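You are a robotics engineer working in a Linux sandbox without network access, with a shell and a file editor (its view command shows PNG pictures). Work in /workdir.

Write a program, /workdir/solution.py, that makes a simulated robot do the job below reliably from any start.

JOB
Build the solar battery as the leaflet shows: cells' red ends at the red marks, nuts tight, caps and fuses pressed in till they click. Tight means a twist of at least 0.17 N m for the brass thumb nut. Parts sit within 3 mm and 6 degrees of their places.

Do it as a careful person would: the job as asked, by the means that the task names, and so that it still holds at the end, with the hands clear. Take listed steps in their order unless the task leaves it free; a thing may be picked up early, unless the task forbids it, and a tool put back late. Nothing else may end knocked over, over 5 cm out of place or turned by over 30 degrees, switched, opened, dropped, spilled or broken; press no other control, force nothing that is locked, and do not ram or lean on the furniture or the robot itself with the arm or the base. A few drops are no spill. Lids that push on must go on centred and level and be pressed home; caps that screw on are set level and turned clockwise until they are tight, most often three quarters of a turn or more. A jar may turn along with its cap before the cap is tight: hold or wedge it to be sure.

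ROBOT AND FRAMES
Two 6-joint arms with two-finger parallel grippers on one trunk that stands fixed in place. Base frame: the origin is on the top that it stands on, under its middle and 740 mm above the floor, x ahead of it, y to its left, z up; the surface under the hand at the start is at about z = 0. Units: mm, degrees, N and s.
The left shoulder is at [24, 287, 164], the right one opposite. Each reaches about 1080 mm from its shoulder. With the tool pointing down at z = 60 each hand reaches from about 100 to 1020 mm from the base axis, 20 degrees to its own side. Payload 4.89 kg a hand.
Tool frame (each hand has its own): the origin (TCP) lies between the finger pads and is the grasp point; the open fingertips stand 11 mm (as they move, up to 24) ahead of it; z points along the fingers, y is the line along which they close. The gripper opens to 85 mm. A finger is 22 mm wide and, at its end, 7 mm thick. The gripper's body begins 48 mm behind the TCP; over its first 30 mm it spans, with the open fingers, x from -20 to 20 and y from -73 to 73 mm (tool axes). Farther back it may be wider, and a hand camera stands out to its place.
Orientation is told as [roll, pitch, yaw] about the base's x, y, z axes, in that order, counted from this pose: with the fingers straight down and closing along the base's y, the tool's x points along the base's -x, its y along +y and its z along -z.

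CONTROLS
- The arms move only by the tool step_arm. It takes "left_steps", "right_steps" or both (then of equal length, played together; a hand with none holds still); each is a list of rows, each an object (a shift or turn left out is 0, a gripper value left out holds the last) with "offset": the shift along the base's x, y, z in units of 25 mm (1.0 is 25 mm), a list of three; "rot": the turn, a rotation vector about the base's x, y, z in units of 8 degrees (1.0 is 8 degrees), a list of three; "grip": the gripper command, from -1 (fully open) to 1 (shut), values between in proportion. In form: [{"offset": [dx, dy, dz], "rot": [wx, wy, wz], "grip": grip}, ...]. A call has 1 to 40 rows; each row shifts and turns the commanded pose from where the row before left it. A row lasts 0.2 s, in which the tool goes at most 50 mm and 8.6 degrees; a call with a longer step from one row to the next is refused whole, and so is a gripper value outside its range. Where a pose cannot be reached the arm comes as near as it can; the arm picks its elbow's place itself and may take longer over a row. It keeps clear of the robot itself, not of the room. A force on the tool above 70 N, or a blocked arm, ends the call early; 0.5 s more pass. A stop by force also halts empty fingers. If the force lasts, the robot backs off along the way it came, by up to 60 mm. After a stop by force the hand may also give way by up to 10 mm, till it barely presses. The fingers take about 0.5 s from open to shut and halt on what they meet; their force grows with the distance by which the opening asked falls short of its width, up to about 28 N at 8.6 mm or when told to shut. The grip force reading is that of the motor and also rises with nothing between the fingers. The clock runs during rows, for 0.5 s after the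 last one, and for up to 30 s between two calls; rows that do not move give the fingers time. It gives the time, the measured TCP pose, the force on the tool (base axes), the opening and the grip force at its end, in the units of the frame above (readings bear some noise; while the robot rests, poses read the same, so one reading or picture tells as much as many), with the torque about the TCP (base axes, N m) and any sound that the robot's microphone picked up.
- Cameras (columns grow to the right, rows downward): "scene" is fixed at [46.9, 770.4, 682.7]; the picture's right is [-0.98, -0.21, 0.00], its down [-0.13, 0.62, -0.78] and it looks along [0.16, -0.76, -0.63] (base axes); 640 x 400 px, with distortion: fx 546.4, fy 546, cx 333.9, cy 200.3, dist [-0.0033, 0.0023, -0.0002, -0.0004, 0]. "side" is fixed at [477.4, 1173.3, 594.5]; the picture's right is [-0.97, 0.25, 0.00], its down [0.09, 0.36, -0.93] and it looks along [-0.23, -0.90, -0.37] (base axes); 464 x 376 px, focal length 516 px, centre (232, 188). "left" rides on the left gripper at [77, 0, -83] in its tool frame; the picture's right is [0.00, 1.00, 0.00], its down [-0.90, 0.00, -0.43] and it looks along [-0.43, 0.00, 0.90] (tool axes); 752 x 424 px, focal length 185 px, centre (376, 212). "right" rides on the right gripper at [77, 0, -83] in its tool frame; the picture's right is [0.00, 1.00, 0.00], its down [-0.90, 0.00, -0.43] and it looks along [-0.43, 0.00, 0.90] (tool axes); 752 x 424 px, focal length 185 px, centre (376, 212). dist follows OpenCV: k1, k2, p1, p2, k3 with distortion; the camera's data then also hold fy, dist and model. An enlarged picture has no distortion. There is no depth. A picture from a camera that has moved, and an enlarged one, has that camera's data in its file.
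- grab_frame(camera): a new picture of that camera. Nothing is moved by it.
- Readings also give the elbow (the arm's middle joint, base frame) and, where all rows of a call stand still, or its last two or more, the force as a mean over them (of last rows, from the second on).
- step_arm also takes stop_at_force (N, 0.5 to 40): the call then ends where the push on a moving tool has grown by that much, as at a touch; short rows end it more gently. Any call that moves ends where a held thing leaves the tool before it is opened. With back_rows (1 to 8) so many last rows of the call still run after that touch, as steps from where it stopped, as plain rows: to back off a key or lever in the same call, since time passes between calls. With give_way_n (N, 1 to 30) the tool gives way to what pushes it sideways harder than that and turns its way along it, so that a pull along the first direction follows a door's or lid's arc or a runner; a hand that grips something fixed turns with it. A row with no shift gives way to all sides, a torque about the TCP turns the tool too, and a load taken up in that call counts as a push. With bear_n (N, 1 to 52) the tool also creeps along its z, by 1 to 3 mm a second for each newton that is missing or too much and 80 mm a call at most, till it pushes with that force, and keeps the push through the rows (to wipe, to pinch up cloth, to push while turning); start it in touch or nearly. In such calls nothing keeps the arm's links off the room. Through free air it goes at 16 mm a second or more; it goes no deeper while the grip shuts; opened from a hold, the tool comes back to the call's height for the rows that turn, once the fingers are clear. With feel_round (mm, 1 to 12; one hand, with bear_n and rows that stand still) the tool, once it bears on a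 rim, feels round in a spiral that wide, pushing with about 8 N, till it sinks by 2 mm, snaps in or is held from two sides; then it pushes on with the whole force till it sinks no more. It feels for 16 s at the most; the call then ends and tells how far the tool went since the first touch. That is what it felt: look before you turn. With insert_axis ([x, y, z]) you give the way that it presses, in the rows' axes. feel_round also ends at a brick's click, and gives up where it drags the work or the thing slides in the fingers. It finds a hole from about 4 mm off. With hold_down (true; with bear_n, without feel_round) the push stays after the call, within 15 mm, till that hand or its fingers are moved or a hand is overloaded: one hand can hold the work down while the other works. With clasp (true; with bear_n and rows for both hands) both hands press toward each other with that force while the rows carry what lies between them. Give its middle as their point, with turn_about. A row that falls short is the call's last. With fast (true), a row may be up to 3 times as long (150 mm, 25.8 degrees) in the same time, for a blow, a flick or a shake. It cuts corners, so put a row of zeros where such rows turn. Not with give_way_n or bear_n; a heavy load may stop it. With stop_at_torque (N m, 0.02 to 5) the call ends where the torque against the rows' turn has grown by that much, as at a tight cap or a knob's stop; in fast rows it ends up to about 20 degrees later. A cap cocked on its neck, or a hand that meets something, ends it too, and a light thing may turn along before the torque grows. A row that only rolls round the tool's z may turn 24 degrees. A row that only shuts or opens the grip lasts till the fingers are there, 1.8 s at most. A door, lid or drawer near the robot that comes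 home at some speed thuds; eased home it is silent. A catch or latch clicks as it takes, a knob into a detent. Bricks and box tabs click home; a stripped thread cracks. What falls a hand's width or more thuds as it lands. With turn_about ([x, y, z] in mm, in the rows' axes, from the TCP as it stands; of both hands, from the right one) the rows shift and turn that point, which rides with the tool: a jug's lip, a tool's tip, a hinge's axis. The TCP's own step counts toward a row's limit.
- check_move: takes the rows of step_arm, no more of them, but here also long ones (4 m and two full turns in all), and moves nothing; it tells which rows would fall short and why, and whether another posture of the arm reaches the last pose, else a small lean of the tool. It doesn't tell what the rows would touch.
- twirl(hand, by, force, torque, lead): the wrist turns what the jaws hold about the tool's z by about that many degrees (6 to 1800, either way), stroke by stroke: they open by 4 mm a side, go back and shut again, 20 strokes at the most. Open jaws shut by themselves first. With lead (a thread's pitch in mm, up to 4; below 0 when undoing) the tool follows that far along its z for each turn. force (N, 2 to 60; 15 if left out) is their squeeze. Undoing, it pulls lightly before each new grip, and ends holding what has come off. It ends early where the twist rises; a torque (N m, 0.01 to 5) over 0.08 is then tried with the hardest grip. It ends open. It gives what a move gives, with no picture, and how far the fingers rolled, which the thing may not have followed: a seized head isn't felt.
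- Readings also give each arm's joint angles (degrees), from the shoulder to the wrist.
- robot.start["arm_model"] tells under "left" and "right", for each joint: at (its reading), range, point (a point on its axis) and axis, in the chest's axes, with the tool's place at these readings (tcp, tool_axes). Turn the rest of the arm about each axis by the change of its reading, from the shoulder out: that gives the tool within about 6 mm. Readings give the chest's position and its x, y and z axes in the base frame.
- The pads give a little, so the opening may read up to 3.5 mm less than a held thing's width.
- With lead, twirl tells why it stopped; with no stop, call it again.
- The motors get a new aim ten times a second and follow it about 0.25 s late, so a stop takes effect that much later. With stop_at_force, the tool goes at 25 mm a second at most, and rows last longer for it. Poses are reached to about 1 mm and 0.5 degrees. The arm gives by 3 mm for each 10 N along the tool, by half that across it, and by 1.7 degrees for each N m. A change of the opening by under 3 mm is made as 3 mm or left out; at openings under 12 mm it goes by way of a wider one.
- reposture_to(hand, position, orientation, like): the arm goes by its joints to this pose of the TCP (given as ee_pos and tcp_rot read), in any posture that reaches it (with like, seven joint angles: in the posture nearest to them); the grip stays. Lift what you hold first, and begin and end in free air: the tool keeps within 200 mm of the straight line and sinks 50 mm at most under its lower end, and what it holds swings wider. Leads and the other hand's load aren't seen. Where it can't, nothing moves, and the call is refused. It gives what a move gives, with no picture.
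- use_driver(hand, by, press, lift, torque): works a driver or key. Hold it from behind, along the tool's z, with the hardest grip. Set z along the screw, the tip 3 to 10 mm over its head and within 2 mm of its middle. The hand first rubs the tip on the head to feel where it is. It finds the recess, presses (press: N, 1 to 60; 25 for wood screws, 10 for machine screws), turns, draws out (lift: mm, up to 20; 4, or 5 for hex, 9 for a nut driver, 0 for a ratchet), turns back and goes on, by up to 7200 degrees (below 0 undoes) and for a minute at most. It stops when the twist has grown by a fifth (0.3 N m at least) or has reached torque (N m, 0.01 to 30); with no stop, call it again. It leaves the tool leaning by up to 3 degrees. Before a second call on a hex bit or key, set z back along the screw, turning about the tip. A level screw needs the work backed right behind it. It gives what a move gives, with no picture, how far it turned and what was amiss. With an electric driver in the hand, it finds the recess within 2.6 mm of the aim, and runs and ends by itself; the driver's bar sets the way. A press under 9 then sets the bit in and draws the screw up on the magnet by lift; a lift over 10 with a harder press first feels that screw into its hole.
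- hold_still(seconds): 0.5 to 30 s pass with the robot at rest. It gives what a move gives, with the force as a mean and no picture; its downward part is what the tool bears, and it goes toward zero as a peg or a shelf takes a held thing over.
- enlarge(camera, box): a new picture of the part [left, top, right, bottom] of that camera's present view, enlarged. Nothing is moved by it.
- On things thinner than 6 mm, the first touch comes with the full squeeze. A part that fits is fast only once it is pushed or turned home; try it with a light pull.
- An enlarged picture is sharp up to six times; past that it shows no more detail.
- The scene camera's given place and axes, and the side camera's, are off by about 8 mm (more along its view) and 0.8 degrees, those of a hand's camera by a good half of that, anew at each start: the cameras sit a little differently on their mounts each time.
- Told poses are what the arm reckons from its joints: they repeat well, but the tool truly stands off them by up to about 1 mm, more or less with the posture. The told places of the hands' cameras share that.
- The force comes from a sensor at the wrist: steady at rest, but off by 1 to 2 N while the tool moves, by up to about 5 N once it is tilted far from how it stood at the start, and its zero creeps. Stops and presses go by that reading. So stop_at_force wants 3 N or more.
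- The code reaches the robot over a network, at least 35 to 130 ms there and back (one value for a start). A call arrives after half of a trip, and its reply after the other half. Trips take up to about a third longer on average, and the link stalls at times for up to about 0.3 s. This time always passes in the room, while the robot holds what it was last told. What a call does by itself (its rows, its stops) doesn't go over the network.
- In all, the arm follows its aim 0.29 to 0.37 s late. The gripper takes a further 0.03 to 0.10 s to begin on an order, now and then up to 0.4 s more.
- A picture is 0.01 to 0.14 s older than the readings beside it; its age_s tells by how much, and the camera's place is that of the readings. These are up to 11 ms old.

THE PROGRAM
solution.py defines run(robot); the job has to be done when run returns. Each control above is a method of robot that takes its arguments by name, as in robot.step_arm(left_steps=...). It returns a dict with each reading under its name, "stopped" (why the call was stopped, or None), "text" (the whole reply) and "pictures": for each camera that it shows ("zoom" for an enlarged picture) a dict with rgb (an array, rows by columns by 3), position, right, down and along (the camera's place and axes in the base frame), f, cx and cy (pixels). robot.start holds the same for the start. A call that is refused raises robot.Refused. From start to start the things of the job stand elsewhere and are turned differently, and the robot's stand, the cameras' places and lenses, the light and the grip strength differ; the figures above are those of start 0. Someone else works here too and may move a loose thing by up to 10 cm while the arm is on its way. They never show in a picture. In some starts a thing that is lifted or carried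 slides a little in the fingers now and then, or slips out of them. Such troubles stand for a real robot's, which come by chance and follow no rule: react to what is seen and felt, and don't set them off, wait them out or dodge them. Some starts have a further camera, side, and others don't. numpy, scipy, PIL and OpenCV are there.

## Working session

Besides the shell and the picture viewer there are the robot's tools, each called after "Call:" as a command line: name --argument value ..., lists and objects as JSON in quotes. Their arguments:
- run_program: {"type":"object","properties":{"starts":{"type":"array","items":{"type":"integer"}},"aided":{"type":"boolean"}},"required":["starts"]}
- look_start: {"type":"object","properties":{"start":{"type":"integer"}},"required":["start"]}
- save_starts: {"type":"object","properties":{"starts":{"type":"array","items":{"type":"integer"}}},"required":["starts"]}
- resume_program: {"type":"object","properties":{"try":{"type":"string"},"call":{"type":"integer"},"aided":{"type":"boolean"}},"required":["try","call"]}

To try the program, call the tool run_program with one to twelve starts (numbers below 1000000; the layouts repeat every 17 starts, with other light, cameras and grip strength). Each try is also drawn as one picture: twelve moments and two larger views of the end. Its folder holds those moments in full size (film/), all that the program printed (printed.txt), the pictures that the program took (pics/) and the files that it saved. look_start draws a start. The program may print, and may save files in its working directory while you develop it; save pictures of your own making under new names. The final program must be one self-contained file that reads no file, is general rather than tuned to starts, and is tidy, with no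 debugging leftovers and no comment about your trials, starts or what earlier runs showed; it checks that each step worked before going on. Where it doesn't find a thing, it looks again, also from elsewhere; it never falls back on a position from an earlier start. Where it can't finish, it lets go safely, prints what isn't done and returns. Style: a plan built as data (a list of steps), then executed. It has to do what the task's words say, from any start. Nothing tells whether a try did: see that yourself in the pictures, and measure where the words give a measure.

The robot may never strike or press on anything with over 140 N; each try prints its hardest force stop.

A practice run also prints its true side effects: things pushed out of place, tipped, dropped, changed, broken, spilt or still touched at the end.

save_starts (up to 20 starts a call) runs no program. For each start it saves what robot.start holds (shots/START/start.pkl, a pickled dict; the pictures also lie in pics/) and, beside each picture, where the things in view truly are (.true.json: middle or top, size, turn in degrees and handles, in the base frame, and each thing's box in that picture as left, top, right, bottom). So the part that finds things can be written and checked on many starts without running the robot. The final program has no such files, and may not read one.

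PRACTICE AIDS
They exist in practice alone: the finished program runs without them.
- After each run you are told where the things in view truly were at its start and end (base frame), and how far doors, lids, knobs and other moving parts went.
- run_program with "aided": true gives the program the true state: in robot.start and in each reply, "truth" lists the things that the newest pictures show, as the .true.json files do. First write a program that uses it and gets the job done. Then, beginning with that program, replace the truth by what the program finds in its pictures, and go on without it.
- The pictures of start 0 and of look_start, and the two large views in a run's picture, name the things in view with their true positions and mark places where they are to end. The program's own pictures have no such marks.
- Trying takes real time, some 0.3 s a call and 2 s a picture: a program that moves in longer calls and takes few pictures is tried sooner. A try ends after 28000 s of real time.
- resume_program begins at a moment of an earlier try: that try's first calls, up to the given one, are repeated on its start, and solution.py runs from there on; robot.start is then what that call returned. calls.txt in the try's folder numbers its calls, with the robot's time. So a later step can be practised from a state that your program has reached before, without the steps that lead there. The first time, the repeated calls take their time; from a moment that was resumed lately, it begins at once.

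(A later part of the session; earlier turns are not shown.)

```bash
cd /workdir/dev; wc -l src/*.py; cat src/30_vision.py
```

```text
    75 src/00_head.py
   206 src/10_parts.py
   190 src/20_arm.py
   571 src/30_vision.py
   423 src/40_room.py
   210 src/50_bench.py
   335 src/60_job.py
  2010 total
# ---------------------------------------------------------------- seeing

# For each colour, one or two ranges of hue, saturation and brightness (its logarithm, against the table's).
EVERY = (-999, 999)
COLOURS = {
    "any": [(EVERY, EVERY, EVERY)],
    "clear": [(EVERY, (-1, 0.45), EVERY)],
    "steel": [(EVERY, (-1, 0.35), EVERY)],
    "grey": [(EVERY, (-1, 0.3), EVERY)],
    "white": [(EVERY, (-1, 0.26), (0.42, 9))],
    "black": [((-80, 25), (0.05, 0.3), (-9, 0.0)), (EVERY, (-1, 0.4), (-9, -0.45))],
    "red": [((-18, 15), (0.5, 9), EVERY)],
    "orange": [((17, 39), (0.72, 9), EVERY)],
    "copper": [((17, 39), (0.68, 9), EVERY), ((22, 60), (0.12, 1), (0.88, 9))],
    "brass": [((38, 64), (0.68, 1.9), EVERY), ((44, 70), (0.25, 1), (0.85, 9))],
    "yellow": [((41, 66), (0.95, 9), EVERY), ((36, 60), (0.45, 1.2), (0.62, 9))],
    "green": [((62, 165), (0.3, 9), EVERY), ((55, 165), (0.12, 1), (0.25, 9))],
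    "blue": [((-170, -115), (0.35, 9), EVERY), ((-170, -55), (0.13, 1), EVERY)],
    "wood": [((20, 42), (0.3, 0.66), (0, 0.95))],
    "paper": [((-90, 45), (0.04, 0.3), (0.1, 9)), (EVERY, (-1, 0.26), (0.42, 9))],
    "table": [(EVERY, (-1, 0.09), (-0.5, 0.35))],
}
COLOUR_NUMBER = {name: number for number, name in enumerate(COLOURS)}
COLOUR_RANGES = np.array([(ranges * 2)[:2] for ranges in COLOURS.values()], np.float32)
TELLING = COLOUR_NUMBER["white"]
NOTHING = -1
SURE = 0.45
LIKELY = 0.27


def camera_frame(picture):
    return pose(picture["position"], np.array([picture["right"], picture["down"], picture["along"]]).T)


def cast(solids, origins, rays):
    """For rays in the solids' frame: how far each goes to the first solid, and that solid's number."""
    rays = np.where(abs(rays) < 1e-6, 1e-6, rays).astype(np.float32)
    (dx, dy, dz), (ox, oy, oz) = np.moveaxis(rays, -1, 0), np.moveaxis(origins.astype(np.float32), -1, 0)
    per_x, per_y, per_z, per_flat = 1 / dx, 1 / dy, 1 / dz, 1 / (dx * dx + dy * dy)
    distance, number = np.full(dx.shape, np.inf, np.float32), np.full(dx.shape, NOTHING)
    for index, solid in enumerate(solids):
        (cx, cy, cz), (hx, hy, hz) = solid.centre.tolist(), solid.half.tolist()
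        x, y, z = cx - ox, cy - oy, cz - oz
        if solid.round:
            middle = (x * dx + y * dy) * per_flat
            inside = (hx * hx - (x * dy - y * dx) ** 2 * per_flat) * per_flat
            chord = np.copysign(np.sqrt(abs(inside)), inside)
            near, far = middle - chord, middle + chord
        else:
            at_x, at_y, span_x, span_y = x * per_x, y * per_y, hx * abs(per_x), hy * abs(per_y)
            near, far = np.maximum(at_x - span_x, at_y - span_y), np.minimum(at_x + span_x, at_y + span_y)
        at_z, span_z = z * per_z, hz * abs(per_z)
        near, far = np.maximum(near, at_z - span_z), np.minimum(far, at_z + span_z)
        hit = (near < far) & (near > 0) & (near < distance)
        distance[hit], number[hit] = near[hit], index
    return distance, number


def first_hits(things, eye, rays):
    """For rays from the eye: the distance, the thing's number, the solid's number and the colour of what they meet."""
    distance = np.full(len(rays), np.inf)
    owner, solid, colour = np.full((3, len(rays)), NOTHING)
    for index, thing in enumerate(things):
        offset = thing.centre - eye
        near = np.flatnonzero(offset @ offset - (rays @ offset) ** 2 < thing.part.radius ** 2)
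        if len(near):
            reach, number = cast(thing.part.solids, apply(inverse(thing.pose), eye), rays[near] @ thing.pose[:3, :3])
            hit = reach < distance[near]
            near, number = near[hit], number[hit]
            distance[near], owner[near], solid[near] = reach[hit], index, number
            colour[near] = np.array([COLOUR_NUMBER[each.colour] for each in thing.part.solids])[number]
    return distance, owner, solid, colour


def solid_edges(solid, eye, spacing):
    """Points and directions along a solid's edges and, for a cylinder, along its outline as seen from the eye."""
    def stations(half):
        count = int(np.clip(2 * half / spacing, 2 + 2 * (half > 6), 14))
        return (np.arange(count) + 0.5) * 2 / count - 1

    levels = (np.sign(solid.centre[2]),) if solid.half[2] < PAINT else (1, -1)
    if solid.round:
        spin = np.linspace(0, 2 * np.pi, int(np.clip(2 * np.pi * solid.half[0] / spacing, 8, 24)), endpoint=False)
        edges = [(np.c_[np.cos(spin), np.sin(spin), 0 * spin + z], np.c_[-np.sin(spin), np.cos(spin), 0 * spin])
                 for z in levels]
        away = (eye - solid.centre)[:2]
        bearing, graze = np.arctan2(away[1], away[0]), np.arccos(min(1, solid.half[0] / norm(away)))
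        lines = [(2, (np.cos(bearing + side), np.sin(bearing + side), 0)) for side in (-graze, graze)]
    else:
        edges = []
        lines = [(axis, side * (Y, X)[axis] + z * Z) for axis in (0, 1) for side in (-1, 1) for z in levels]
        lines += [(2, (x, y, 0)) for x in (-1, 1) for y in (-1, 1)]
    for axis, middle in lines:
        if solid.half[axis] > 1.5:
            along, direction = stations(solid.half[axis]), np.eye(3)[axis]
            edges.append((middle + np.outer(along, direction), np.tile(direction, (len(along), 1))))
    return solid.centre + solid.half * np.vstack([each[0] for each in edges]), np.vstack([each[1] for each in edges])


class View:
    """A picture of a hand's camera, with the pose that the hand had."""

    def __init__(self, arm, picture):
        self.arm, self.tool, self.rgb = arm, arm.pose, picture["rgb"]
        self.focal, self.middle = picture["f"], np.array([picture["cx"], picture["cy"]]) - 0.5
        self.size = np.array(self.rgb.shape[1::-1])
        self.hand = Thing(gripper(round(arm.width)), self.tool)
        self.maps = {}

    @property
    def frame(self):
        return self.tool @ self.arm.mount

    @property
    def eye(self):
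        return self.frame[:3, 3]

    def project(self, points):
        local = apply(inverse(self.frame), points)
        return self.middle + self.focal * local[..., :2] / np.maximum(local[..., 2:], 1e-3)

    def rays(self, pixels):
        flat = (pixels - self.middle) / self.focal
        return unit(np.concatenate([flat, np.ones_like(flat[..., :1])], -1)) @ self.frame[:3, :3].T

    def on_level(self, pixels, height):
        rays = self.rays(pixels)
        return self.eye + rays * (height - self.eye[2]) / np.minimum(rays[..., 2:], -0.05)

    def scale(self, points):
        """Pixels to the millimetre at the points."""
        return self.focal / np.maximum(apply(inverse(self.frame), points)[..., 2], 1)

    def contains(self, pixels, margin=0):
        return ((pixels >= margin) & (pixels <= self.size - 1 - margin)).all(-1)

    def sample(self, pixels):
        """The colours at a two-dimensional array of pixels."""
        return cv2.remap(self.rgb, pixels.astype(np.float32), None, cv2.INTER_LINEAR,
                         borderMode=cv2.BORDER_REPLICATE).astype(np.float32)

    def tones(self, rgb):
        """Hue, saturation and brightness of colours, with the camera's cast and gain taken out."""
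        red, green, blue = np.moveaxis(np.log((rgb + 6) / (self.arm.table_colour + 6)), -1, 0)
        a, b = red - (green + blue) / 2, 0.866 * (green - blue)
        return np.stack([np.degrees(np.arctan2(b, a)), np.hypot(a, b), np.maximum(np.maximum(red, green), blue)], -1)

    def colour_map(self, colour):
        """The likeness to a colour, from 0 to 255, at half the picture's size."""
        if colour not in self.maps:
            tones = self.tones(cv2.pyrDown(self.rgb).astype(np.float32))
            self.maps[colour] = np.uint8(255 * likeness(tones, COLOUR_NUMBER[colour]))
        return self.maps[colour]

    def likeness_at(self, points, colour):
        """The likeness to a colour at a two-dimensional array of points; 0 beyond the picture."""
        return cv2.remap(self.colour_map(colour), np.float32(self.project(points) / 2), None, cv2.INTER_LINEAR) / 255

    def blobs(self, colour):
        """The middle pixel and the area in square millimetres of each patch of a colour."""
        mask = cv2.morphologyEx(np.uint8(self.colour_map(colour) > 127), cv2.MORPH_OPEN, np.ones((2, 2)))
        _, _, stats, middles = cv2.connectedComponentsWithStats(mask, connectivity=4)
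        pixels = 2 * middles[1:] - 1
        return zip(pixels, 4 * stats[1:, cv2.CC_STAT_AREA] / self.scale(self.on_level(pixels, 20)) ** 2)


def likeness(tones, colour):
    """From 0 to 1: how well the tones suit the colour (a number, or an array of numbers)."""
    best = 0
    for ranges in np.moveaxis(COLOUR_RANGES[colour], -3, 0):
        match = 1
        for index, softness in enumerate((8, 0.08, 0.16)):
            outside = np.maximum(ranges[..., index, 0] - tones[..., index], tones[..., index] - ranges[..., index, 1])
            match = match * np.clip(0.5 - outside / softness, 0, 1)
        best = np.maximum(best, match)
    return best


class Outline:
    """The edges that a view should show of a group of things, kept in the frame of the group's first thing."""

    def __init__(self, view, group, others):
        self.view = view
        eye, scene = view.eye, group + others + [view.hand]
        points, directions, owners = [], [], []
        for index, thing in enumerate(group):
            local_eye, spacing = apply(inverse(thing.pose), eye), np.clip(max(each.part.radius for each in group) / 12, 2.2, 8)
            for number, solid in enumerate(thing.part.solids):
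                on, along = solid_edges(solid, local_eye, spacing)
                points.append(apply(thing.pose, on))
                directions.append(along @ thing.pose[:3, :3].T)
                owners.append(np.tile([index, number], (len(on), 1)))
        points, directions, owners = np.vstack(points), np.vstack(directions), np.vstack(owners)
        keep = view.contains(view.project(points), 3) & (norm(np.cross(directions, unit(points - eye))) > 0.25)
        points, directions, owners = points[keep], directions[keep], owners[keep]
        across = unit(np.cross(directions, points - eye))
        sides = np.array([unit(points + side * across - eye) for side in (-0.5, 0.5)])
        depth, owner, solid, colour = (each.reshape(2, -1) for each in first_hits(scene, eye, sides.reshape(-1, 3)))
        depth = depth - norm(points - eye)
        own = (owner == owners[:, 0]) & (solid == owners[:, 1]) & (abs(depth) < 3)
        step = (depth > 3).any(0) | (colour[0] != colour[1])
        crease = own.all(0) & (abs(depth.sum(0)) > 0.4)
        keep = own.any(0) & (depth > -3).all(0) & (step | crease) & (owner < len(scene) - 1).all(0)
        bevels = np.array([group[index].part.solids[number].bevel for index, number in owners])
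        axes = np.array([thing.pose[:3, :3] for thing in group])[owners[:, 0]]
        inward = across * (own[1] * 1 - own[0])[:, None] * (abs(across[:, None] @ axes).sum(-1) - 1)
        points = points + bevels[:, None] * inward
        back = inverse(group[0].pose)
        self.points, self.directions = apply(back, points[keep]), directions[keep] @ back[:3, :3].T
        self.colours = colour[:, keep]
        self.weights = np.where(step & (colour[0] != colour[1]), 1, np.where(own.all(0) & (bevels > 0), 0.1, 0.4))[keep]

    def measure(self, frame, reach):
        """Looks up to reach mm to either side of each edge for the picture's edge."""
        view = self.view
        points, directions = apply(frame, self.points), self.directions @ frame[:3, :3].T
        pixels = view.project(points)
        along = unit(view.project(points + 0.5 * directions) - pixels)
        across = along[:, ::-1] * [1, -1]
        across *= np.sign(np.sum(across * (view.project(points + np.cross(directions, unit(points - view.eye))) - pixels), 1))[:, None]
        span = max(reach * np.median(view.scale(points)), 2.0)
        pitch = max(0.5, span / 12)
        lag = max(1, round(1.5 / pitch))
        count = int(span / pitch) + 1
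        offsets = np.arange(-count - 2 * lag, count + 2 * lag + 1) * pitch
        line = pixels[:, None] + offsets[:, None] * across[:, None]
        rgb = sum(view.sample(line + side * along[:, None]) for side in (-2.4, -1.2, 0, 1.2, 2.4)) / 5
        level = np.log(rgb + 25)
        contrast = norm(level[:, 3 * lag:-lag] - level[:, lag:-3 * lag])
        tones = view.tones(rgb)
        fits = []
        for side, part in enumerate((tones[:, :-4 * lag], tones[:, 4 * lag:])):
            mine, other = self.colours[side], self.colours[1 - side]
            foreign = (mine == NOTHING) & (other >= TELLING)
            fit = likeness(part, np.where(foreign, other, np.maximum(mine, 0))[:, None])
            fits.append(np.where(foreign[:, None], 1 - 0.7 * fit, fit))
        offsets = offsets[2 * lag:-2 * lag]
        merit = np.sqrt(contrast) * (0.25 + fits[0] * fits[1]) * np.exp(-0.5 * (offsets / span) ** 2)
        peak = (contrast[:, 1:-1] >= contrast[:, :-2]) & (contrast[:, 1:-1] > contrast[:, 2:])
        best, row = (merit[:, 1:-1] * peak).argmax(1) + 1, np.arange(len(points))
        before, top, after = (contrast[row, best + each] for each in (-1, 0, 1))
        offset = offsets[best] + pitch * np.clip(0.5 * (before - after) / np.minimum(before + after - 2 * top, -1e-6), -1, 1)
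        self.found = pixels + offset[:, None] * across
        self.strength = np.clip((top - 0.04) / 0.08, 0, 1) * peak[row, best - 1] * view.contains(self.found, 2)
        self.agreement = (fits[0] * fits[1])[row, best]

    def misses(self, frame):
        """How far each edge lies from the plane through the eye and its picture; also the points and planes."""
        points, directions = apply(frame, self.points), self.directions @ frame[:3, :3].T
        planes = unit(np.cross(directions, self.view.rays(self.found)))
        return np.sum(planes * (points - self.view.eye), 1), points, planes

    def equations(self, frame, tolerance):
        """Weighted rows of the least squares for a step of the group and a step of the camera on the tool."""
        misses, points, planes = self.misses(frame)
        weights = self.weights * self.strength * (0.3 + 0.7 * self.agreement) / (1 + (misses / tolerance) ** 2)
        noise = np.hypot(0.2, 0.4 / np.median(self.view.scale(points)))
        weights = np.sqrt(weights * min(1, 60 / len(points))) / noise
        back, degree = self.view.tool[:3, :3], np.radians(1)
        rows = np.c_[planes, degree * np.cross(points - frame[:3, 3], planes), -planes @ back,
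                     degree * np.cross(planes, points - self.view.eye) @ back]
        return rows * weights[:, None], -misses * weights

    def support(self, frame):
        """The weight of the edges that the picture bears out, and that of all edges."""
        misses, points, _ = self.misses(frame)
< truncated lines 276-292 >
...array(play)[:, None]
    for number, reach in enumerate(reaches):
        if number == 0 or reaches[number - 1] > 2:
            outlines = outlines_of(group, views, others)
        if not outlines:
            lead.support = 0.0
            return False
        for outline in outlines:
            outline.measure(lead.pose, reach)
        for tolerance in (reach / 2, reach / 3, reach / 3):
            rows, wants = zip(*(outline.equations(lead.pose, tolerance) for outline in outlines))
            rows = np.vstack([each[:, :6] for each in rows] + [stiffness])
            wants = np.concatenate(wants + (stiffness @ step_between(lead.pose, start),))
            lead.pose = moved(lead.pose, np.linalg.solve(rows.T @ rows, rows.T @ wants))
        for thing, rider in zip(group[1:], riders[1:]):
            thing.pose = lead.pose @ rider
    borne, lead.weight = sum(outline.support(lead.pose) for outline in outlines)
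    lead.support = borne / lead.weight
    return lead.support > SURE


def table_colour(pictures):
    """The most common colour in the pictures."""
    pixels = np.log(np.vstack([cv2.resize(rgb, (94, 53), interpolation=cv2.INTER_AREA).reshape(-1, 3) for rgb in pictures]) + 6.0)
    tones = np.c_[pixels[:, 0] - pixels[:, 1], pixels[:, 2] - pixels[:, 1], pixels[:, 1] / 8]
    seeds = tones[::len(tones) // 150]
    alike = norm(seeds[:, None] - tones[::5]) < 0.035
    return np.float32(np.exp(np.median(pixels[::5][alike[alike.sum(1).argmax()]], 0)) - 6)


@functools.lru_cache(None)
def skin(part):
    """For each telling colour of a part: points on its bare surface, and their normals scaled by their areas."""
    patches = {}
    for solid in part.solids:
        if COLOUR_NUMBER[solid.colour] < TELLING:
            continue
        pitch = max(2.5, np.sort(solid.half)[1] / 3)
        stations = [(np.arange(count) + 0.5) * 2 / count - 1 for count in np.clip(2 * solid.half // pitch, 1, 50)]
        for axis, side in itertools.product(range(3), (-1, 1)):
            grid = np.array(list(itertools.product(*[[side] if each == axis else stations[each] for each in range(3)])))
            normals = np.tile(side * np.eye(3)[axis] * 4 * solid.half.prod() / solid.half[axis] / len(grid), (len(grid), 1))
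            if solid.round and axis == 2:
                grid, normals = grid[norm(grid[:, :2]) < 1], normals[norm(grid[:, :2]) < 1]
            elif solid.round:
                grid[:, :2] = unit(grid[:, :2])
                normals = grid * [1, 1, 0] * norm(normals)[:, None] * np.pi / 4
            points = solid.centre + solid.half * grid
            bare = cast(part.solids, points + unit(normals), -unit(normals))[0] > 1 - PAINT / 2
            for other in part.solids:
                bare &= (other is solid) | (abs(points + unit(normals) - other.centre) > other.half).any(1)
            patches.setdefault(solid.colour, []).append(np.c_[points, normals][bare])
    return {colour: np.hsplit(np.vstack(each), 2) for colour, each in patches.items()}


def colour_merit(part, poses, views):
    """For each pose: the area that shows the part's colours less the area that doesn't, and the worst colour's share."""
    turned = np.swapaxes(poses[:, :3, :3], 1, 2)
    areas, matches = np.zeros((2, len(skin(part)), len(poses)))
    for index, (colour, (points, normals)) in enumerate(skin(part).items()):
        points, normals = points @ turned + poses[:, None, :3, 3], normals @ turned
        for view in views:
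            seen = np.maximum(np.sum(normals * unit(view.eye - points), -1), 0) * view.contains(view.project(points))
            areas[index] += seen.sum(1)
            matches[index] += np.sum(seen * view.likeness_at(points, colour), 1)
    shares = np.where(areas >= 0.12 * areas.sum(0), matches / (areas + 1), 1)
    return np.sum(matches - 0.5 * areas, 0), shares.min(0)


def climb(part, start, views, steps, halvings=3):
    """Improves a pose's colour merit by trying the steps (shift and turn) in blends, and halving them when none helps."""
    blends = np.array(list(itertools.product((0, -1, 1), repeat=len(steps)))) @ steps
    for _ in range(4 * halvings):
        poses = np.tile(start, (len(blends), 1, 1))
        turns = Rotation.from_rotvec(blends[:, 3:], degrees=True).as_matrix()
        poses[:, :3, :3] = turns @ start[:3, :3]
        poses[:, :3, 3] = apply(start, part.centre) + blends[:, :3] - poses[:, :3, :3] @ part.centre
        merit, share = colour_merit(part, poses, views)
        start = poses[merit.argmax()]
        if merit.max() - merit[0] < 0.01 * abs(merit[0]):
            blends, halvings = blends / 2, halvings - 1
            if not halvings:
                break
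    return start, merit.max(), share[merit.argmax()]


def resting(part, up):
    """The part's pose when it rests at the origin with that axis up."""
    tipped = turn(np.cross(up, Z), 90) if up[2] == 0 else turn(X, 90 - 90 * up[2])
    return shift(*-apply(tipped, part.centre)[:2], -apply(tipped, part.corners)[:, 2].min()) @ tipped


def strides(part):
    """Steps that suit the part's size: two along the table, one about the vertical and one upward."""
    length = 2.5 + part.radius / 20
    return np.diag([length, length, 3, 0, 0, min(200 / part.radius, 10)])[[0, 1, 5, 2]]


def guesses(part, view, pixel, spot, levels):
    """Poses in which the part would show the spot of colour at that pixel."""
    for up, level in itertools.product(part.rests, levels):
        rest = shift(z=level) @ resting(part, up)
        on_axis = up[2] != 0 and not spot[:2].any()
        poses = np.array([turn(Z, spin) @ rest for spin in np.arange(0, 360 / part.symmetry if on_axis else 360, 15)])
        spots = poses[:, :3, :3] @ spot + poses[:, :3, 3]
        poses[:, :3, 3] += view.on_level(pixel, spots[0, 2]) - spots
        merit, share = colour_merit(part, poses, [view])
        peaks = np.flatnonzero((merit >= np.roll(merit, 1)) & (merit >= np.roll(merit, -1)) & (share > 0.3))
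        for peak in peaks[np.argsort(-merit[peaks])][:4]:
            best, worth, share_there = climb(part, poses[peak], [view], strides(part)[:3], 2)
            if share_there > 0.45 and worth > 0:
                yield best


def inner_points(thing):
    corners = thing.corners
    return (corners[::2] + corners[1::2] + thing.centre) / 3


def hidden(points, arm, tool, others):
    """The share of the points that things or the arm itself hide from its camera when the tool has that pose."""
    eye, links = (tool @ arm.mount)[:3, 3], arm.balls(tool[None])[0, :WRIST.start]
    rays, middles = unit(points - eye), links[:, :3] - eye
    along = np.clip(rays @ middles.T, 0, norm(points - eye)[:, None])
    behind_arm = (norm(along[..., None] * rays[:, None] - middles) < links[:, 3] - 5).any(1)
    return np.mean(behind_arm | (first_hits(others, eye, rays)[0] < norm(points - eye) - 12))


def best_views(points, views, others, count=3):
    """The views that show the points largest, taken from different places."""
    worth = np.array([view.contains(view.project(points), 4).mean() for view in views])
    for index in np.flatnonzero(worth):
        view = views[index]
        shown = worth[index] * (1 - hidden(points, view.arm, view.tool, others + [view.hand]))
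        worth[index] = shown ** 2 * view.scale(points.mean(0))
    chosen = []
    for index in np.argsort(-worth):
        if worth[index] > 0.15 * worth.max() and all(norm(views[index].eye - view.eye) > 30 for view in chosen):
            chosen.append(views[index])
    return chosen[:count]


def standing(thing):
    """How well a fitted thing explains its pictures; upright poses get the benefit of the doubt."""
    return (thing.support - SURE / 2) * thing.weight ** 0.5 * (1.1 - thing.tilt / 900)


def distinct(part, poses):
    """The poses without those in which the part looks as in an earlier one."""
    kept = []
    for frame in poses:
        spins = frame @ turns_of(part)
        if all(norm(apply(other, part.corners) - corners).max() > 2 + part.radius / 20
               for other in kept for corners in (apply(spin, part.corners) for spin in spins)):
            kept.append(frame)
    return kept


def fills(thing, point):
    local = apply(inverse(thing.pose), point)
    return any((abs(local - solid.centre) < solid.half).all() for solid in thing.part.solids if solid.colour != "clear")


def slanted(part, frame):
    """The pose, and the same tipped a little each way about the part's two level axes."""
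    centre = apply(frame, part.centre)
    axes = frame[:3, np.argsort(abs(frame[2, :3]))[:2]].T
    return [frame] + [shift(*centre) @ turn(axis, angle) @ shift(*-centre) @ frame for axis in axes for angle in (-16, 16)]


def doubt(thing, views, others, levels):
    """Marks a fitted thing down for wrong colours, for floating off the levels and for lying inside another."""
    bottom = thing.corners[:, 2].min()
    possible = min(levels) - 7 < bottom < max(levels) + 11 and not any(fills(each, thing.centre) for each in others)
    thing.support *= possible * min(1, colour_merit(thing.part, thing.pose[None], views)[1][0] / 0.55)
    thing.weight *= np.interp(min(abs(bottom - level) for level in levels), (3, 6), (1, 0.55))


def best_fit(part, poses, views, others, tries, levels):
    """The part in the best of the poses that the guesses lead to, or None. It is tried level first, then aslant."""
    best = Thing(part, np.eye(4))
    for freedom, play in ((3, (6, 6, 4, 0.1, 0.1, 8)), (4, (6, 6, 4, 8, 8, 8)))[:len(views)]:
        climbed = sorted((climb(part, each, views, strides(part)[:freedom]) for each in poses), key=lambda each: -each[1])
        poses = distinct(part, [each for each, merit, _ in climbed if merit > 0.5 * max(climbed[0][1], 0)])
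        things = [Thing(part, each) for each in poses[:tries]]
        for thing in things:
            fit([thing], views, others, play, (4, 2.5, 2, 1.5, 1))
            doubt(thing, views, others, levels)
        things.sort(key=standing, reverse=True)
        if things and things[0].support > best.support + 0.07:
            best = things[0]
        if not 0.3 < best.support < 0.8:
            break
        poses = [each for thing in things[:tries // 3] for each in slanted(part, thing.pose)]
    return best if best.support > SURE else None


def levels_behind(view, pixel, others, levels):
    """The heights on which a thing seen at that pixel may rest; none if a known thing accounts for the colour there."""
    ray = view.rays(pixel[None])
    distance, owner, _, colour = (each[0] for each in first_hits(others + [view.hand], view.eye, ray))
    if owner == NOTHING:
        return levels
    point = view.eye + distance * ray
    return () if view.likeness_at(point[None], list(COLOURS)[colour])[0, 0] > 0.2 else (point[0, 2],)


def search(part, views, known, levels, tries=4):
    """Things of that kind in the views, other than the known ones.

    levels(view, pixel): the heights on which a thing seen there may rest; none where nothing is looked for.
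    """
    patches = [(order, -area, view, pixel, spot) for order, (colour, spot) in enumerate(part.spots) for view in views
               for pixel, area in view.blobs(colour)
               if 50 < area < 4 * part.radius ** 2 and levels(view, pixel)]
    found = []
    for _, _, view, pixel, spot in sorted(patches, key=lambda patch: patch[:2]):
        others = known + found
        heights = levels_behind(view, pixel, others, levels(view, pixel))
        if heights:
            poses = list(guesses(part, view, pixel, np.array(spot), heights))
            chosen = poses and best_views(np.vstack([inner_points(Thing(part, each))[::3] for each in poses]), views, others)
            thing = best_fit(part, poses, chosen, others, tries, heights) if chosen else None
            twins = [other for other in found if thing and overlap(thing, other)]
            if thing and all(standing(thing) > standing(twin) for twin in twins):
                found = [other for other in found if other not in twins] + [thing]
    return found


def overlap(a, b):
    """Whether two things would fill the same room."""
    def holds(one, other):
        offset = other.centre - one.centre
        offset[2] -= np.clip(offset[2], -8, 8)
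        return (abs(offset @ one.pose[:3, :3]) < np.ptp(one.part.corners, axis=0) / 2 + 2).all()

    return holds(a, b) or holds(b, a)


def identify(families, views, known, levels, tries=4):
    """The things in the views, other than the known ones. Within a family, the best fit to a patch of colour wins."""
    found = []
    for family in families:
        rivals = [thing for part in family for thing in search(part, views, known + found, levels, tries)]
        for thing in sorted(rivals, key=standing, reverse=True):
            if not any(overlap(thing, other) for other in found):
                found.append(thing)
    return found


def base_as_seen(view, frame):
    """The base where one view puts it, allowing for a camera that is nearer or farther than told."""
    best = Thing(BASE, frame)
    for height in (0, -8, 8, -16, 16):
        thing = Thing(BASE, climb(BASE, shift(z=height) @ frame, [view], strides(BASE)[:3])[0])
        fit([thing], [view], [], (8, 8, 6, 1, 1, 3), (6, 4, 3, 1.5))
        best = max(best, thing, key=lambda each: each.support)
        if best.support > 0.75:
            break
    return best


def calibrate(arm, views, base):
    """Corrects the camera's place on the tool so that views from several sides agree on where the base stands.

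    Tells whether they do.
    """
    told, level = arm.mount, base.pose
    stiffness = np.diag(1 / np.array([30, 30, 0.5, 0.1, 0.1, 10, 4, 4, 8, 0.5, 0.5, 0.5]))
    singly = {view: base_as_seen(view, base.pose) for view in views}
    frames = {view: thing.pose for view, thing in singly.items() if thing.support > 0.6}
    if len(frames) < min(3, len(views)):
        return False
    for tolerances in ((20, 10, 3, 1), (0.7, 0.4), (0.3, 0.3)):
        outlines = [Outline(view, [Thing(BASE, frame)], []) for view, frame in frames.items()]
        for outline in outlines:
            outline.measure(frames[outline.view], 1.2)
        for tolerance in tolerances:
            rows, wants = zip(*(outline.equations(base.pose, tolerance) for outline in outlines))
            prior = np.r_[step_between(base.pose, level), step_between(arm.mount, told)]
            rows, wants = np.vstack(rows + (stiffness,)), np.concatenate(wants + (stiffness @ prior,))
            step = np.linalg.solve(rows.T @ rows, rows.T @ wants)
            base.pose, arm.mount = moved(base.pose, step[:6]), moved(arm.mount, step[6:])
        frames = dict.fromkeys(views, base.pose)
    agreed = all(np.divide(*each.support(base.pose)) > max(0.5, singly[each.view].support - 0.15) for each in outlines)
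    if agreed and norm(step_between(told, arm.mount) / [24, 24, 32, 3, 3, 3]) < 1:
        return True
    base.pose, arm.mount = level, told
    return False
```

```bash
cd /workdir/dev; cat src/00_head.py src/10_parts.py
```

```text
"""Builds the solar battery: cells, clamp bar, busbars, thumb nuts, caps, fuses and guard.

Lengths are in mm, angles in degrees, poses are 4 x 4 matrices in the robot's base frame.
Parts are found by fitting solid models to the pictures of the two hand cameras.
"""
import contextlib
import dataclasses
import functools
import itertools
from dataclasses import dataclass

import cv2
import numpy as np
from scipy.ndimage import maximum_filter1d
from scipy.spatial.transform import Rotation

X, Y, Z = np.eye(3)
TOOL_DOWN = np.diag([-1.0, 1.0, -1.0, 1.0])


class Trouble(Exception):
    """An attempt went wrong in a way that a fresh look and another attempt may mend."""


# ---------------------------------------------------------------- geometry

def pose(position=(0, 0, 0), rotation=None):
    result = np.eye(4)
    result[:3, 3] = position
    if rotation is not None:
        result[:3, :3] = rotation
    return result


def shift(x=0.0, y=0.0, z=0.0):
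    return pose((x, y, z))


def turn(axis, degrees):
    return pose(rotation=cv2.Rodrigues(np.radians(degrees) * np.asarray(axis, float))[0])


def inverse(frame):
    return pose(-frame[:3, 3] @ frame[:3, :3], frame[:3, :3].T)


def apply(frame, points):
    return np.asarray(points, float) @ frame[:3, :3].T + frame[:3, 3]


def apply_each(frames, points):
    return points @ np.swapaxes(frames[:, :3, :3], 1, 2) + frames[:, None, :3, 3]


def moved(frame, step):
    """The frame shifted by step[:3] and turned about its own origin by the rotation vector step[3:]."""
    return pose(frame[:3, 3] + step[:3], turn(step[3:], 1)[:3, :3] @ frame[:3, :3])


def step_between(start, end):
    rotation = Rotation.from_matrix(end[:3, :3] @ start[:3, :3].T)
    return np.r_[end[:3, 3] - start[:3, 3], rotation.as_rotvec(degrees=True)]


def norm(vectors):
    return np.linalg.norm(vectors, axis=-1)


def unit(vectors):
    return vectors / np.maximum(norm(vectors), 1e-9)[..., None]


def angle_between(a, b):
    return np.degrees(np.arccos(np.clip(np.sum(unit(a) * unit(b), axis=-1), -1, 1)))

# ---------------------------------------------------------------- the parts

@dataclass
class Solid:
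    """A box, or an upright cylinder, of one colour. bevel: the radius to which its edges are rounded."""
    colour: str
    centre: np.ndarray
    half: np.ndarray
    round: bool = False
    bevel: float = 0.0

    @property
    def corners(self):
        if self.round:
            spin = np.radians(np.arange(0, 360, 30))
            outline = np.c_[np.cos(spin), np.sin(spin)]
        else:
            outline = np.array([(1, 1), (1, -1), (-1, -1), (-1, 1)])
        return self.centre + self.half * np.array([(x, y, z) for x, y in outline for z in (-1, 1)])


def box(colour, size, x=0, y=0, bottom=0, bevel=0):
    return Solid(colour, np.array([x, y, bottom + size[2] / 2]), np.array(size) / 2, False, bevel)


def disc(colour, diameter, height, x=0, y=0, bottom=0):
    return Solid(colour, np.array([x, y, bottom + height / 2]), np.array([diameter, diameter, height]) / 2, True)


@dataclass
class Pinch:
    """Two opposite faces by which a part can be held: those of this box across this axis. risk: a cost for a poor hold."""
    faces: Solid
    axis: int
    risk: float = 0.0


@dataclass(eq=False)
class Part:
    """A kind of part, upright in its own frame.

    spots: patches of colour that give it away in a picture, each with its middle.
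    symmetry: how many turns about z leave it looking the same.
    rests: the part's axes that may point up when it lies loose, the handier ones first.
    """
    name: str
    solids: list
    spots: list = ()
    symmetry: int = 1
    rests: tuple = (Z,)
    pinches: tuple = ()

    def __post_init__(self):
        self.corners = np.vstack([solid.corners for solid in self.solids])
        self.centre = (self.corners.min(0) + self.corners.max(0)) / 2
        self.radius = norm(self.corners - self.centre).max()


@dataclass(eq=False)
class Thing:
    """A part in its place. support: the share of its edges that the last pictures bore out; weight: how many they were."""
    part: Part
    pose: np.ndarray
    support: float = 0.0
    weight: float = 0.0

    @property
    def tilt(self):
        return angle_between(self.pose[:3, 2], Z)

    @property
    def rest(self):
        """The number of the part's rest that comes nearest to how it lies."""
        return np.argmax((self.pose[2, :3] @ turns_of(self.part)[:, :3, :3] @ np.transpose(self.part.rests)).max(0))

    @property
    def centre(self):
        return apply(self.pose, self.part.centre)

    @property
    def corners(self):
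        return apply(self.pose, self.part.corners)


@functools.lru_cache(None)
def turns_of(part):
    """The turns that leave the part looking the same."""
    return np.array([turn(Z, spin) for spin in np.arange(0, 360, 360 / part.symmetry)])


PAINT = 0.1
ROUND = 24


def end_block(colour, sign):
    x = 109 * sign
    return [box(colour, (42, 116, 12), x, 0, 72), box("grey", (46, 124, 36), 111 * sign, 0, 36),
            disc("brass", 18, 4, 104 * sign, 33 * sign, 84), disc("brass", 5.8, 13.3, 104 * sign, 33 * sign, 88),
            disc("any", 5, 11, 104 * sign, 0, 84), box("black", (23, 3.7, PAINT), x, -36 * sign, 84)]


def terminal(colour, sign):
    return [box(colour, (31, 32.5, 0.8), 0, 32.2 * sign, 75.2), disc("steel", 18, 3, 0, 33 * sign, 76),
            disc("any", 5.8, 11.3, 0, 33 * sign, 79)]


def busbar(colour):
    sleeve, strip = box(colour, (24, 19, 9), bottom=1, bevel=2), box("copper", (70, 18, 2.5))
    holes = [disc("any", 7.2, PAINT, x, 0, z) for x in (-26, 26) for z in (2.5, -PAINT)]
    return Part(f"{colour} busbar", [sleeve, strip, box(colour, (20, 11, PAINT), bottom=-PAINT)] + holes,
                [(colour, (0, 0, 6)), ("copper", (23, 0, 1))], 2, (Z, Y, -Z),
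                (Pinch(sleeve, 1), Pinch(box(colour, (24, 19, 10)), 2), Pinch(strip, 0)))


def cap(colour):
    body = disc(colour, 20, 17.5)
    return Part(f"{colour} cap", [body, disc("any", 7, PAINT, bottom=-PAINT)], [(colour, (0, 0, 10))], ROUND, (Z, Y, -Z),
                (Pinch(body, 0), Pinch(box(colour, (16, 16, 17.5)), 2, 1)))


def fuse(colour):
    body = box(colour, (28, 9, 22), bevel=1.7)
    blade = [box("steel", (22, 3, 7.5), bottom=-7.5), box("steel", (19, 1, 3.5), bottom=-11)]
    return Part(f"{colour} fuse", [body] + blade, [(colour, (0, 0, 11))], 2, (Y, X, Z, -Z),
                (Pinch(body, 1), Pinch(body, 0), Pinch(box(colour, (19, 4, 33), bottom=-11), 2, 6)))


BASE = Part("base", end_block("red", -1) + end_block("black", 1) + [box("grey", (268, 124, 36))]
            + [box("any", (35.2, 101.2, PAINT), x, 0, 36) for x in (-52, 0, 52)]
            + [box("red", (34, 11.4, PAINT), x, y, 36) for x, y in ((-52, -56.3), (0, 56.3), (52, -56.3))],
            [("red", (-109, 0, 84))])
CELL_CASE = box("blue", (34, 100, 75.2), bevel=2)
CELL = Part("cell", [CELL_CASE] + terminal("red", -1) + terminal("black", 1),
            [("red", (0, -32, 76)), ("blue", (0, 0, 38))], 1, (Z, Y, -Y, X, -X),
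            (Pinch(box("blue", (34, 60, 40), bottom=36), 0), Pinch(box("blue", (34, 30, 76)), 2)))
BAR = Part("clamp bar", [box("any", (226, 18, 10 - PAINT)), box("white", (226, 18, PAINT), bottom=10 - PAINT)]
           + [disc("any", 6.6, PAINT, x, 0, 10) for x in (-104, 104)],
           [("white", (0, 0, 10))], 2, (Z,), [Pinch(box("any", (30, 18, 10), x), 1) for x in (0, -50, 50, -85, 85)])
NUT_HEAD, NUT_COLLAR = disc("brass", 23.2, 8.5, bottom=9.5), disc("brass", 13, 9.5)
NUT = Part("thumb nut", [NUT_HEAD, NUT_COLLAR, disc("any", 7, PAINT, bottom=18)],
           [("brass", (0, 0, 12))], ROUND, (Z, Y, -Z),
           (Pinch(NUT_HEAD, 0), Pinch(NUT_COLLAR, 0), Pinch(box("brass", (11, 11, 18)), 2, 2)))
GUARD_HANDLE = box("black", (60, 16, 19), bottom=50, bevel=2.5)
GUARD = Part("guard", [GUARD_HANDLE, box("clear", (268, 124, 50))], [("black", (0, 0, 60))], 2, (Z,),
             (Pinch(GUARD_HANDLE, 1),))
RED_BUSBAR, ORANGE_BUSBAR, BLACK_BUSBAR = busbar("red"), busbar("orange"), busbar("black")
RED_CAP, BLACK_CAP = cap("red"), cap("black")
GREEN_FUSE, YELLOW_FUSE = fuse("green"), fuse("yellow")
FAMILIES = ((GUARD, BAR, CELL), (RED_BUSBAR, ORANGE_BUSBAR, BLACK_BUSBAR), (NUT, RED_CAP, BLACK_CAP, GREEN_FUSE, YELLOW_FUSE))


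def fingertip(opening):
    """How far ahead of the TCP the fingertips stand."""
    return np.sqrt(57.5 ** 2 - (opening / 2 - 5.6) ** 2) - 33


@functools.lru_cache(None)
def gripper(opening):
    tip, gap = fingertip(opening), opening / 2
    solids = [box("any", (40, 126 + opening / 4, 36), 0, 0, -84), disc("any", 80, 70, 0, 0, -150),
              box("any", (26, 34, 46), -44, 0, -124), box("any", (50, 46, 54), 75, 0, -122)]
    for sign in (-1, 1):
        solids += [box("any", (22, 7, 37), 0, sign * (gap + 3.5), tip - 37),
                   box("any", (15, 6, 30.5), 0, sign * (gap + 10), tip - 37),
                   box("any", (28, 14, 15), 0, sign * (gap + 14), tip - 37),
                   box("any", (40, 33, 24), 0, sign * (gap + 15.5), tip - 57),
                   box("any", (40, 30, 20), 0, sign * (39 + opening / 4), -54)]
    return Part("gripper", solids)


# ---------------------------------------------------------------- the plan

@dataclass(eq=False)
class Step:
    """A part and its seat in the base's frame.

    entry: how far above its seat the part first meets the base. let_go: the height under which it has surely gone in.
    finish: what is done to it then. aside: how far to the side the part is held, for the camera to see its seat.
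    """
    label: str
    part: Part
    seat: np.ndarray
    entry: float
    let_go: float = 5.0
    finish: str = ""
    aside: float = 0.0


PLAN = [
    Step("first cell", CELL, shift(-52, 0, 9), 27),
    Step("middle cell", CELL, shift(0, 0, 9) @ turn(Z, 180), 27),
    Step("last cell", CELL, shift(52, 0, 9), 27),
    Step("clamp bar", BAR, shift(0, 0, 84), 11),
    Step("red busbar", RED_BUSBAR, shift(-78, -33, 88), 14),
    Step("first orange busbar", ORANGE_BUSBAR, shift(-26, 33, 88), 12),
    Step("second orange busbar", ORANGE_BUSBAR, shift(26, -33, 88), 12),
    Step("black busbar", BLACK_BUSBAR, shift(78, 33, 88), 14),
    *[Step(f"nut {number + 1}", NUT, shift(x, y, 90.3), 9.7, 7.2, "tighten")
      for number, (x, y) in enumerate(itertools.product((-52, 0, 52), (-33, 33)))],
    Step("red cap", RED_CAP, shift(-104, -33, 91.2), 10.8, 5, "press"),
    Step("black cap", BLACK_CAP, shift(104, 33, 91.2), 10.8, 5, "press"),
    Step("green fuse", GREEN_FUSE, shift(-109, 36, 84), 12, 8, "press"),
    Step("yellow fuse", YELLOW_FUSE, shift(109, -36, 84), 12, 8, "press"),
    Step("guard", GUARD, shift(0, 0, 71.2), 13, 3, aside=150),
]
```

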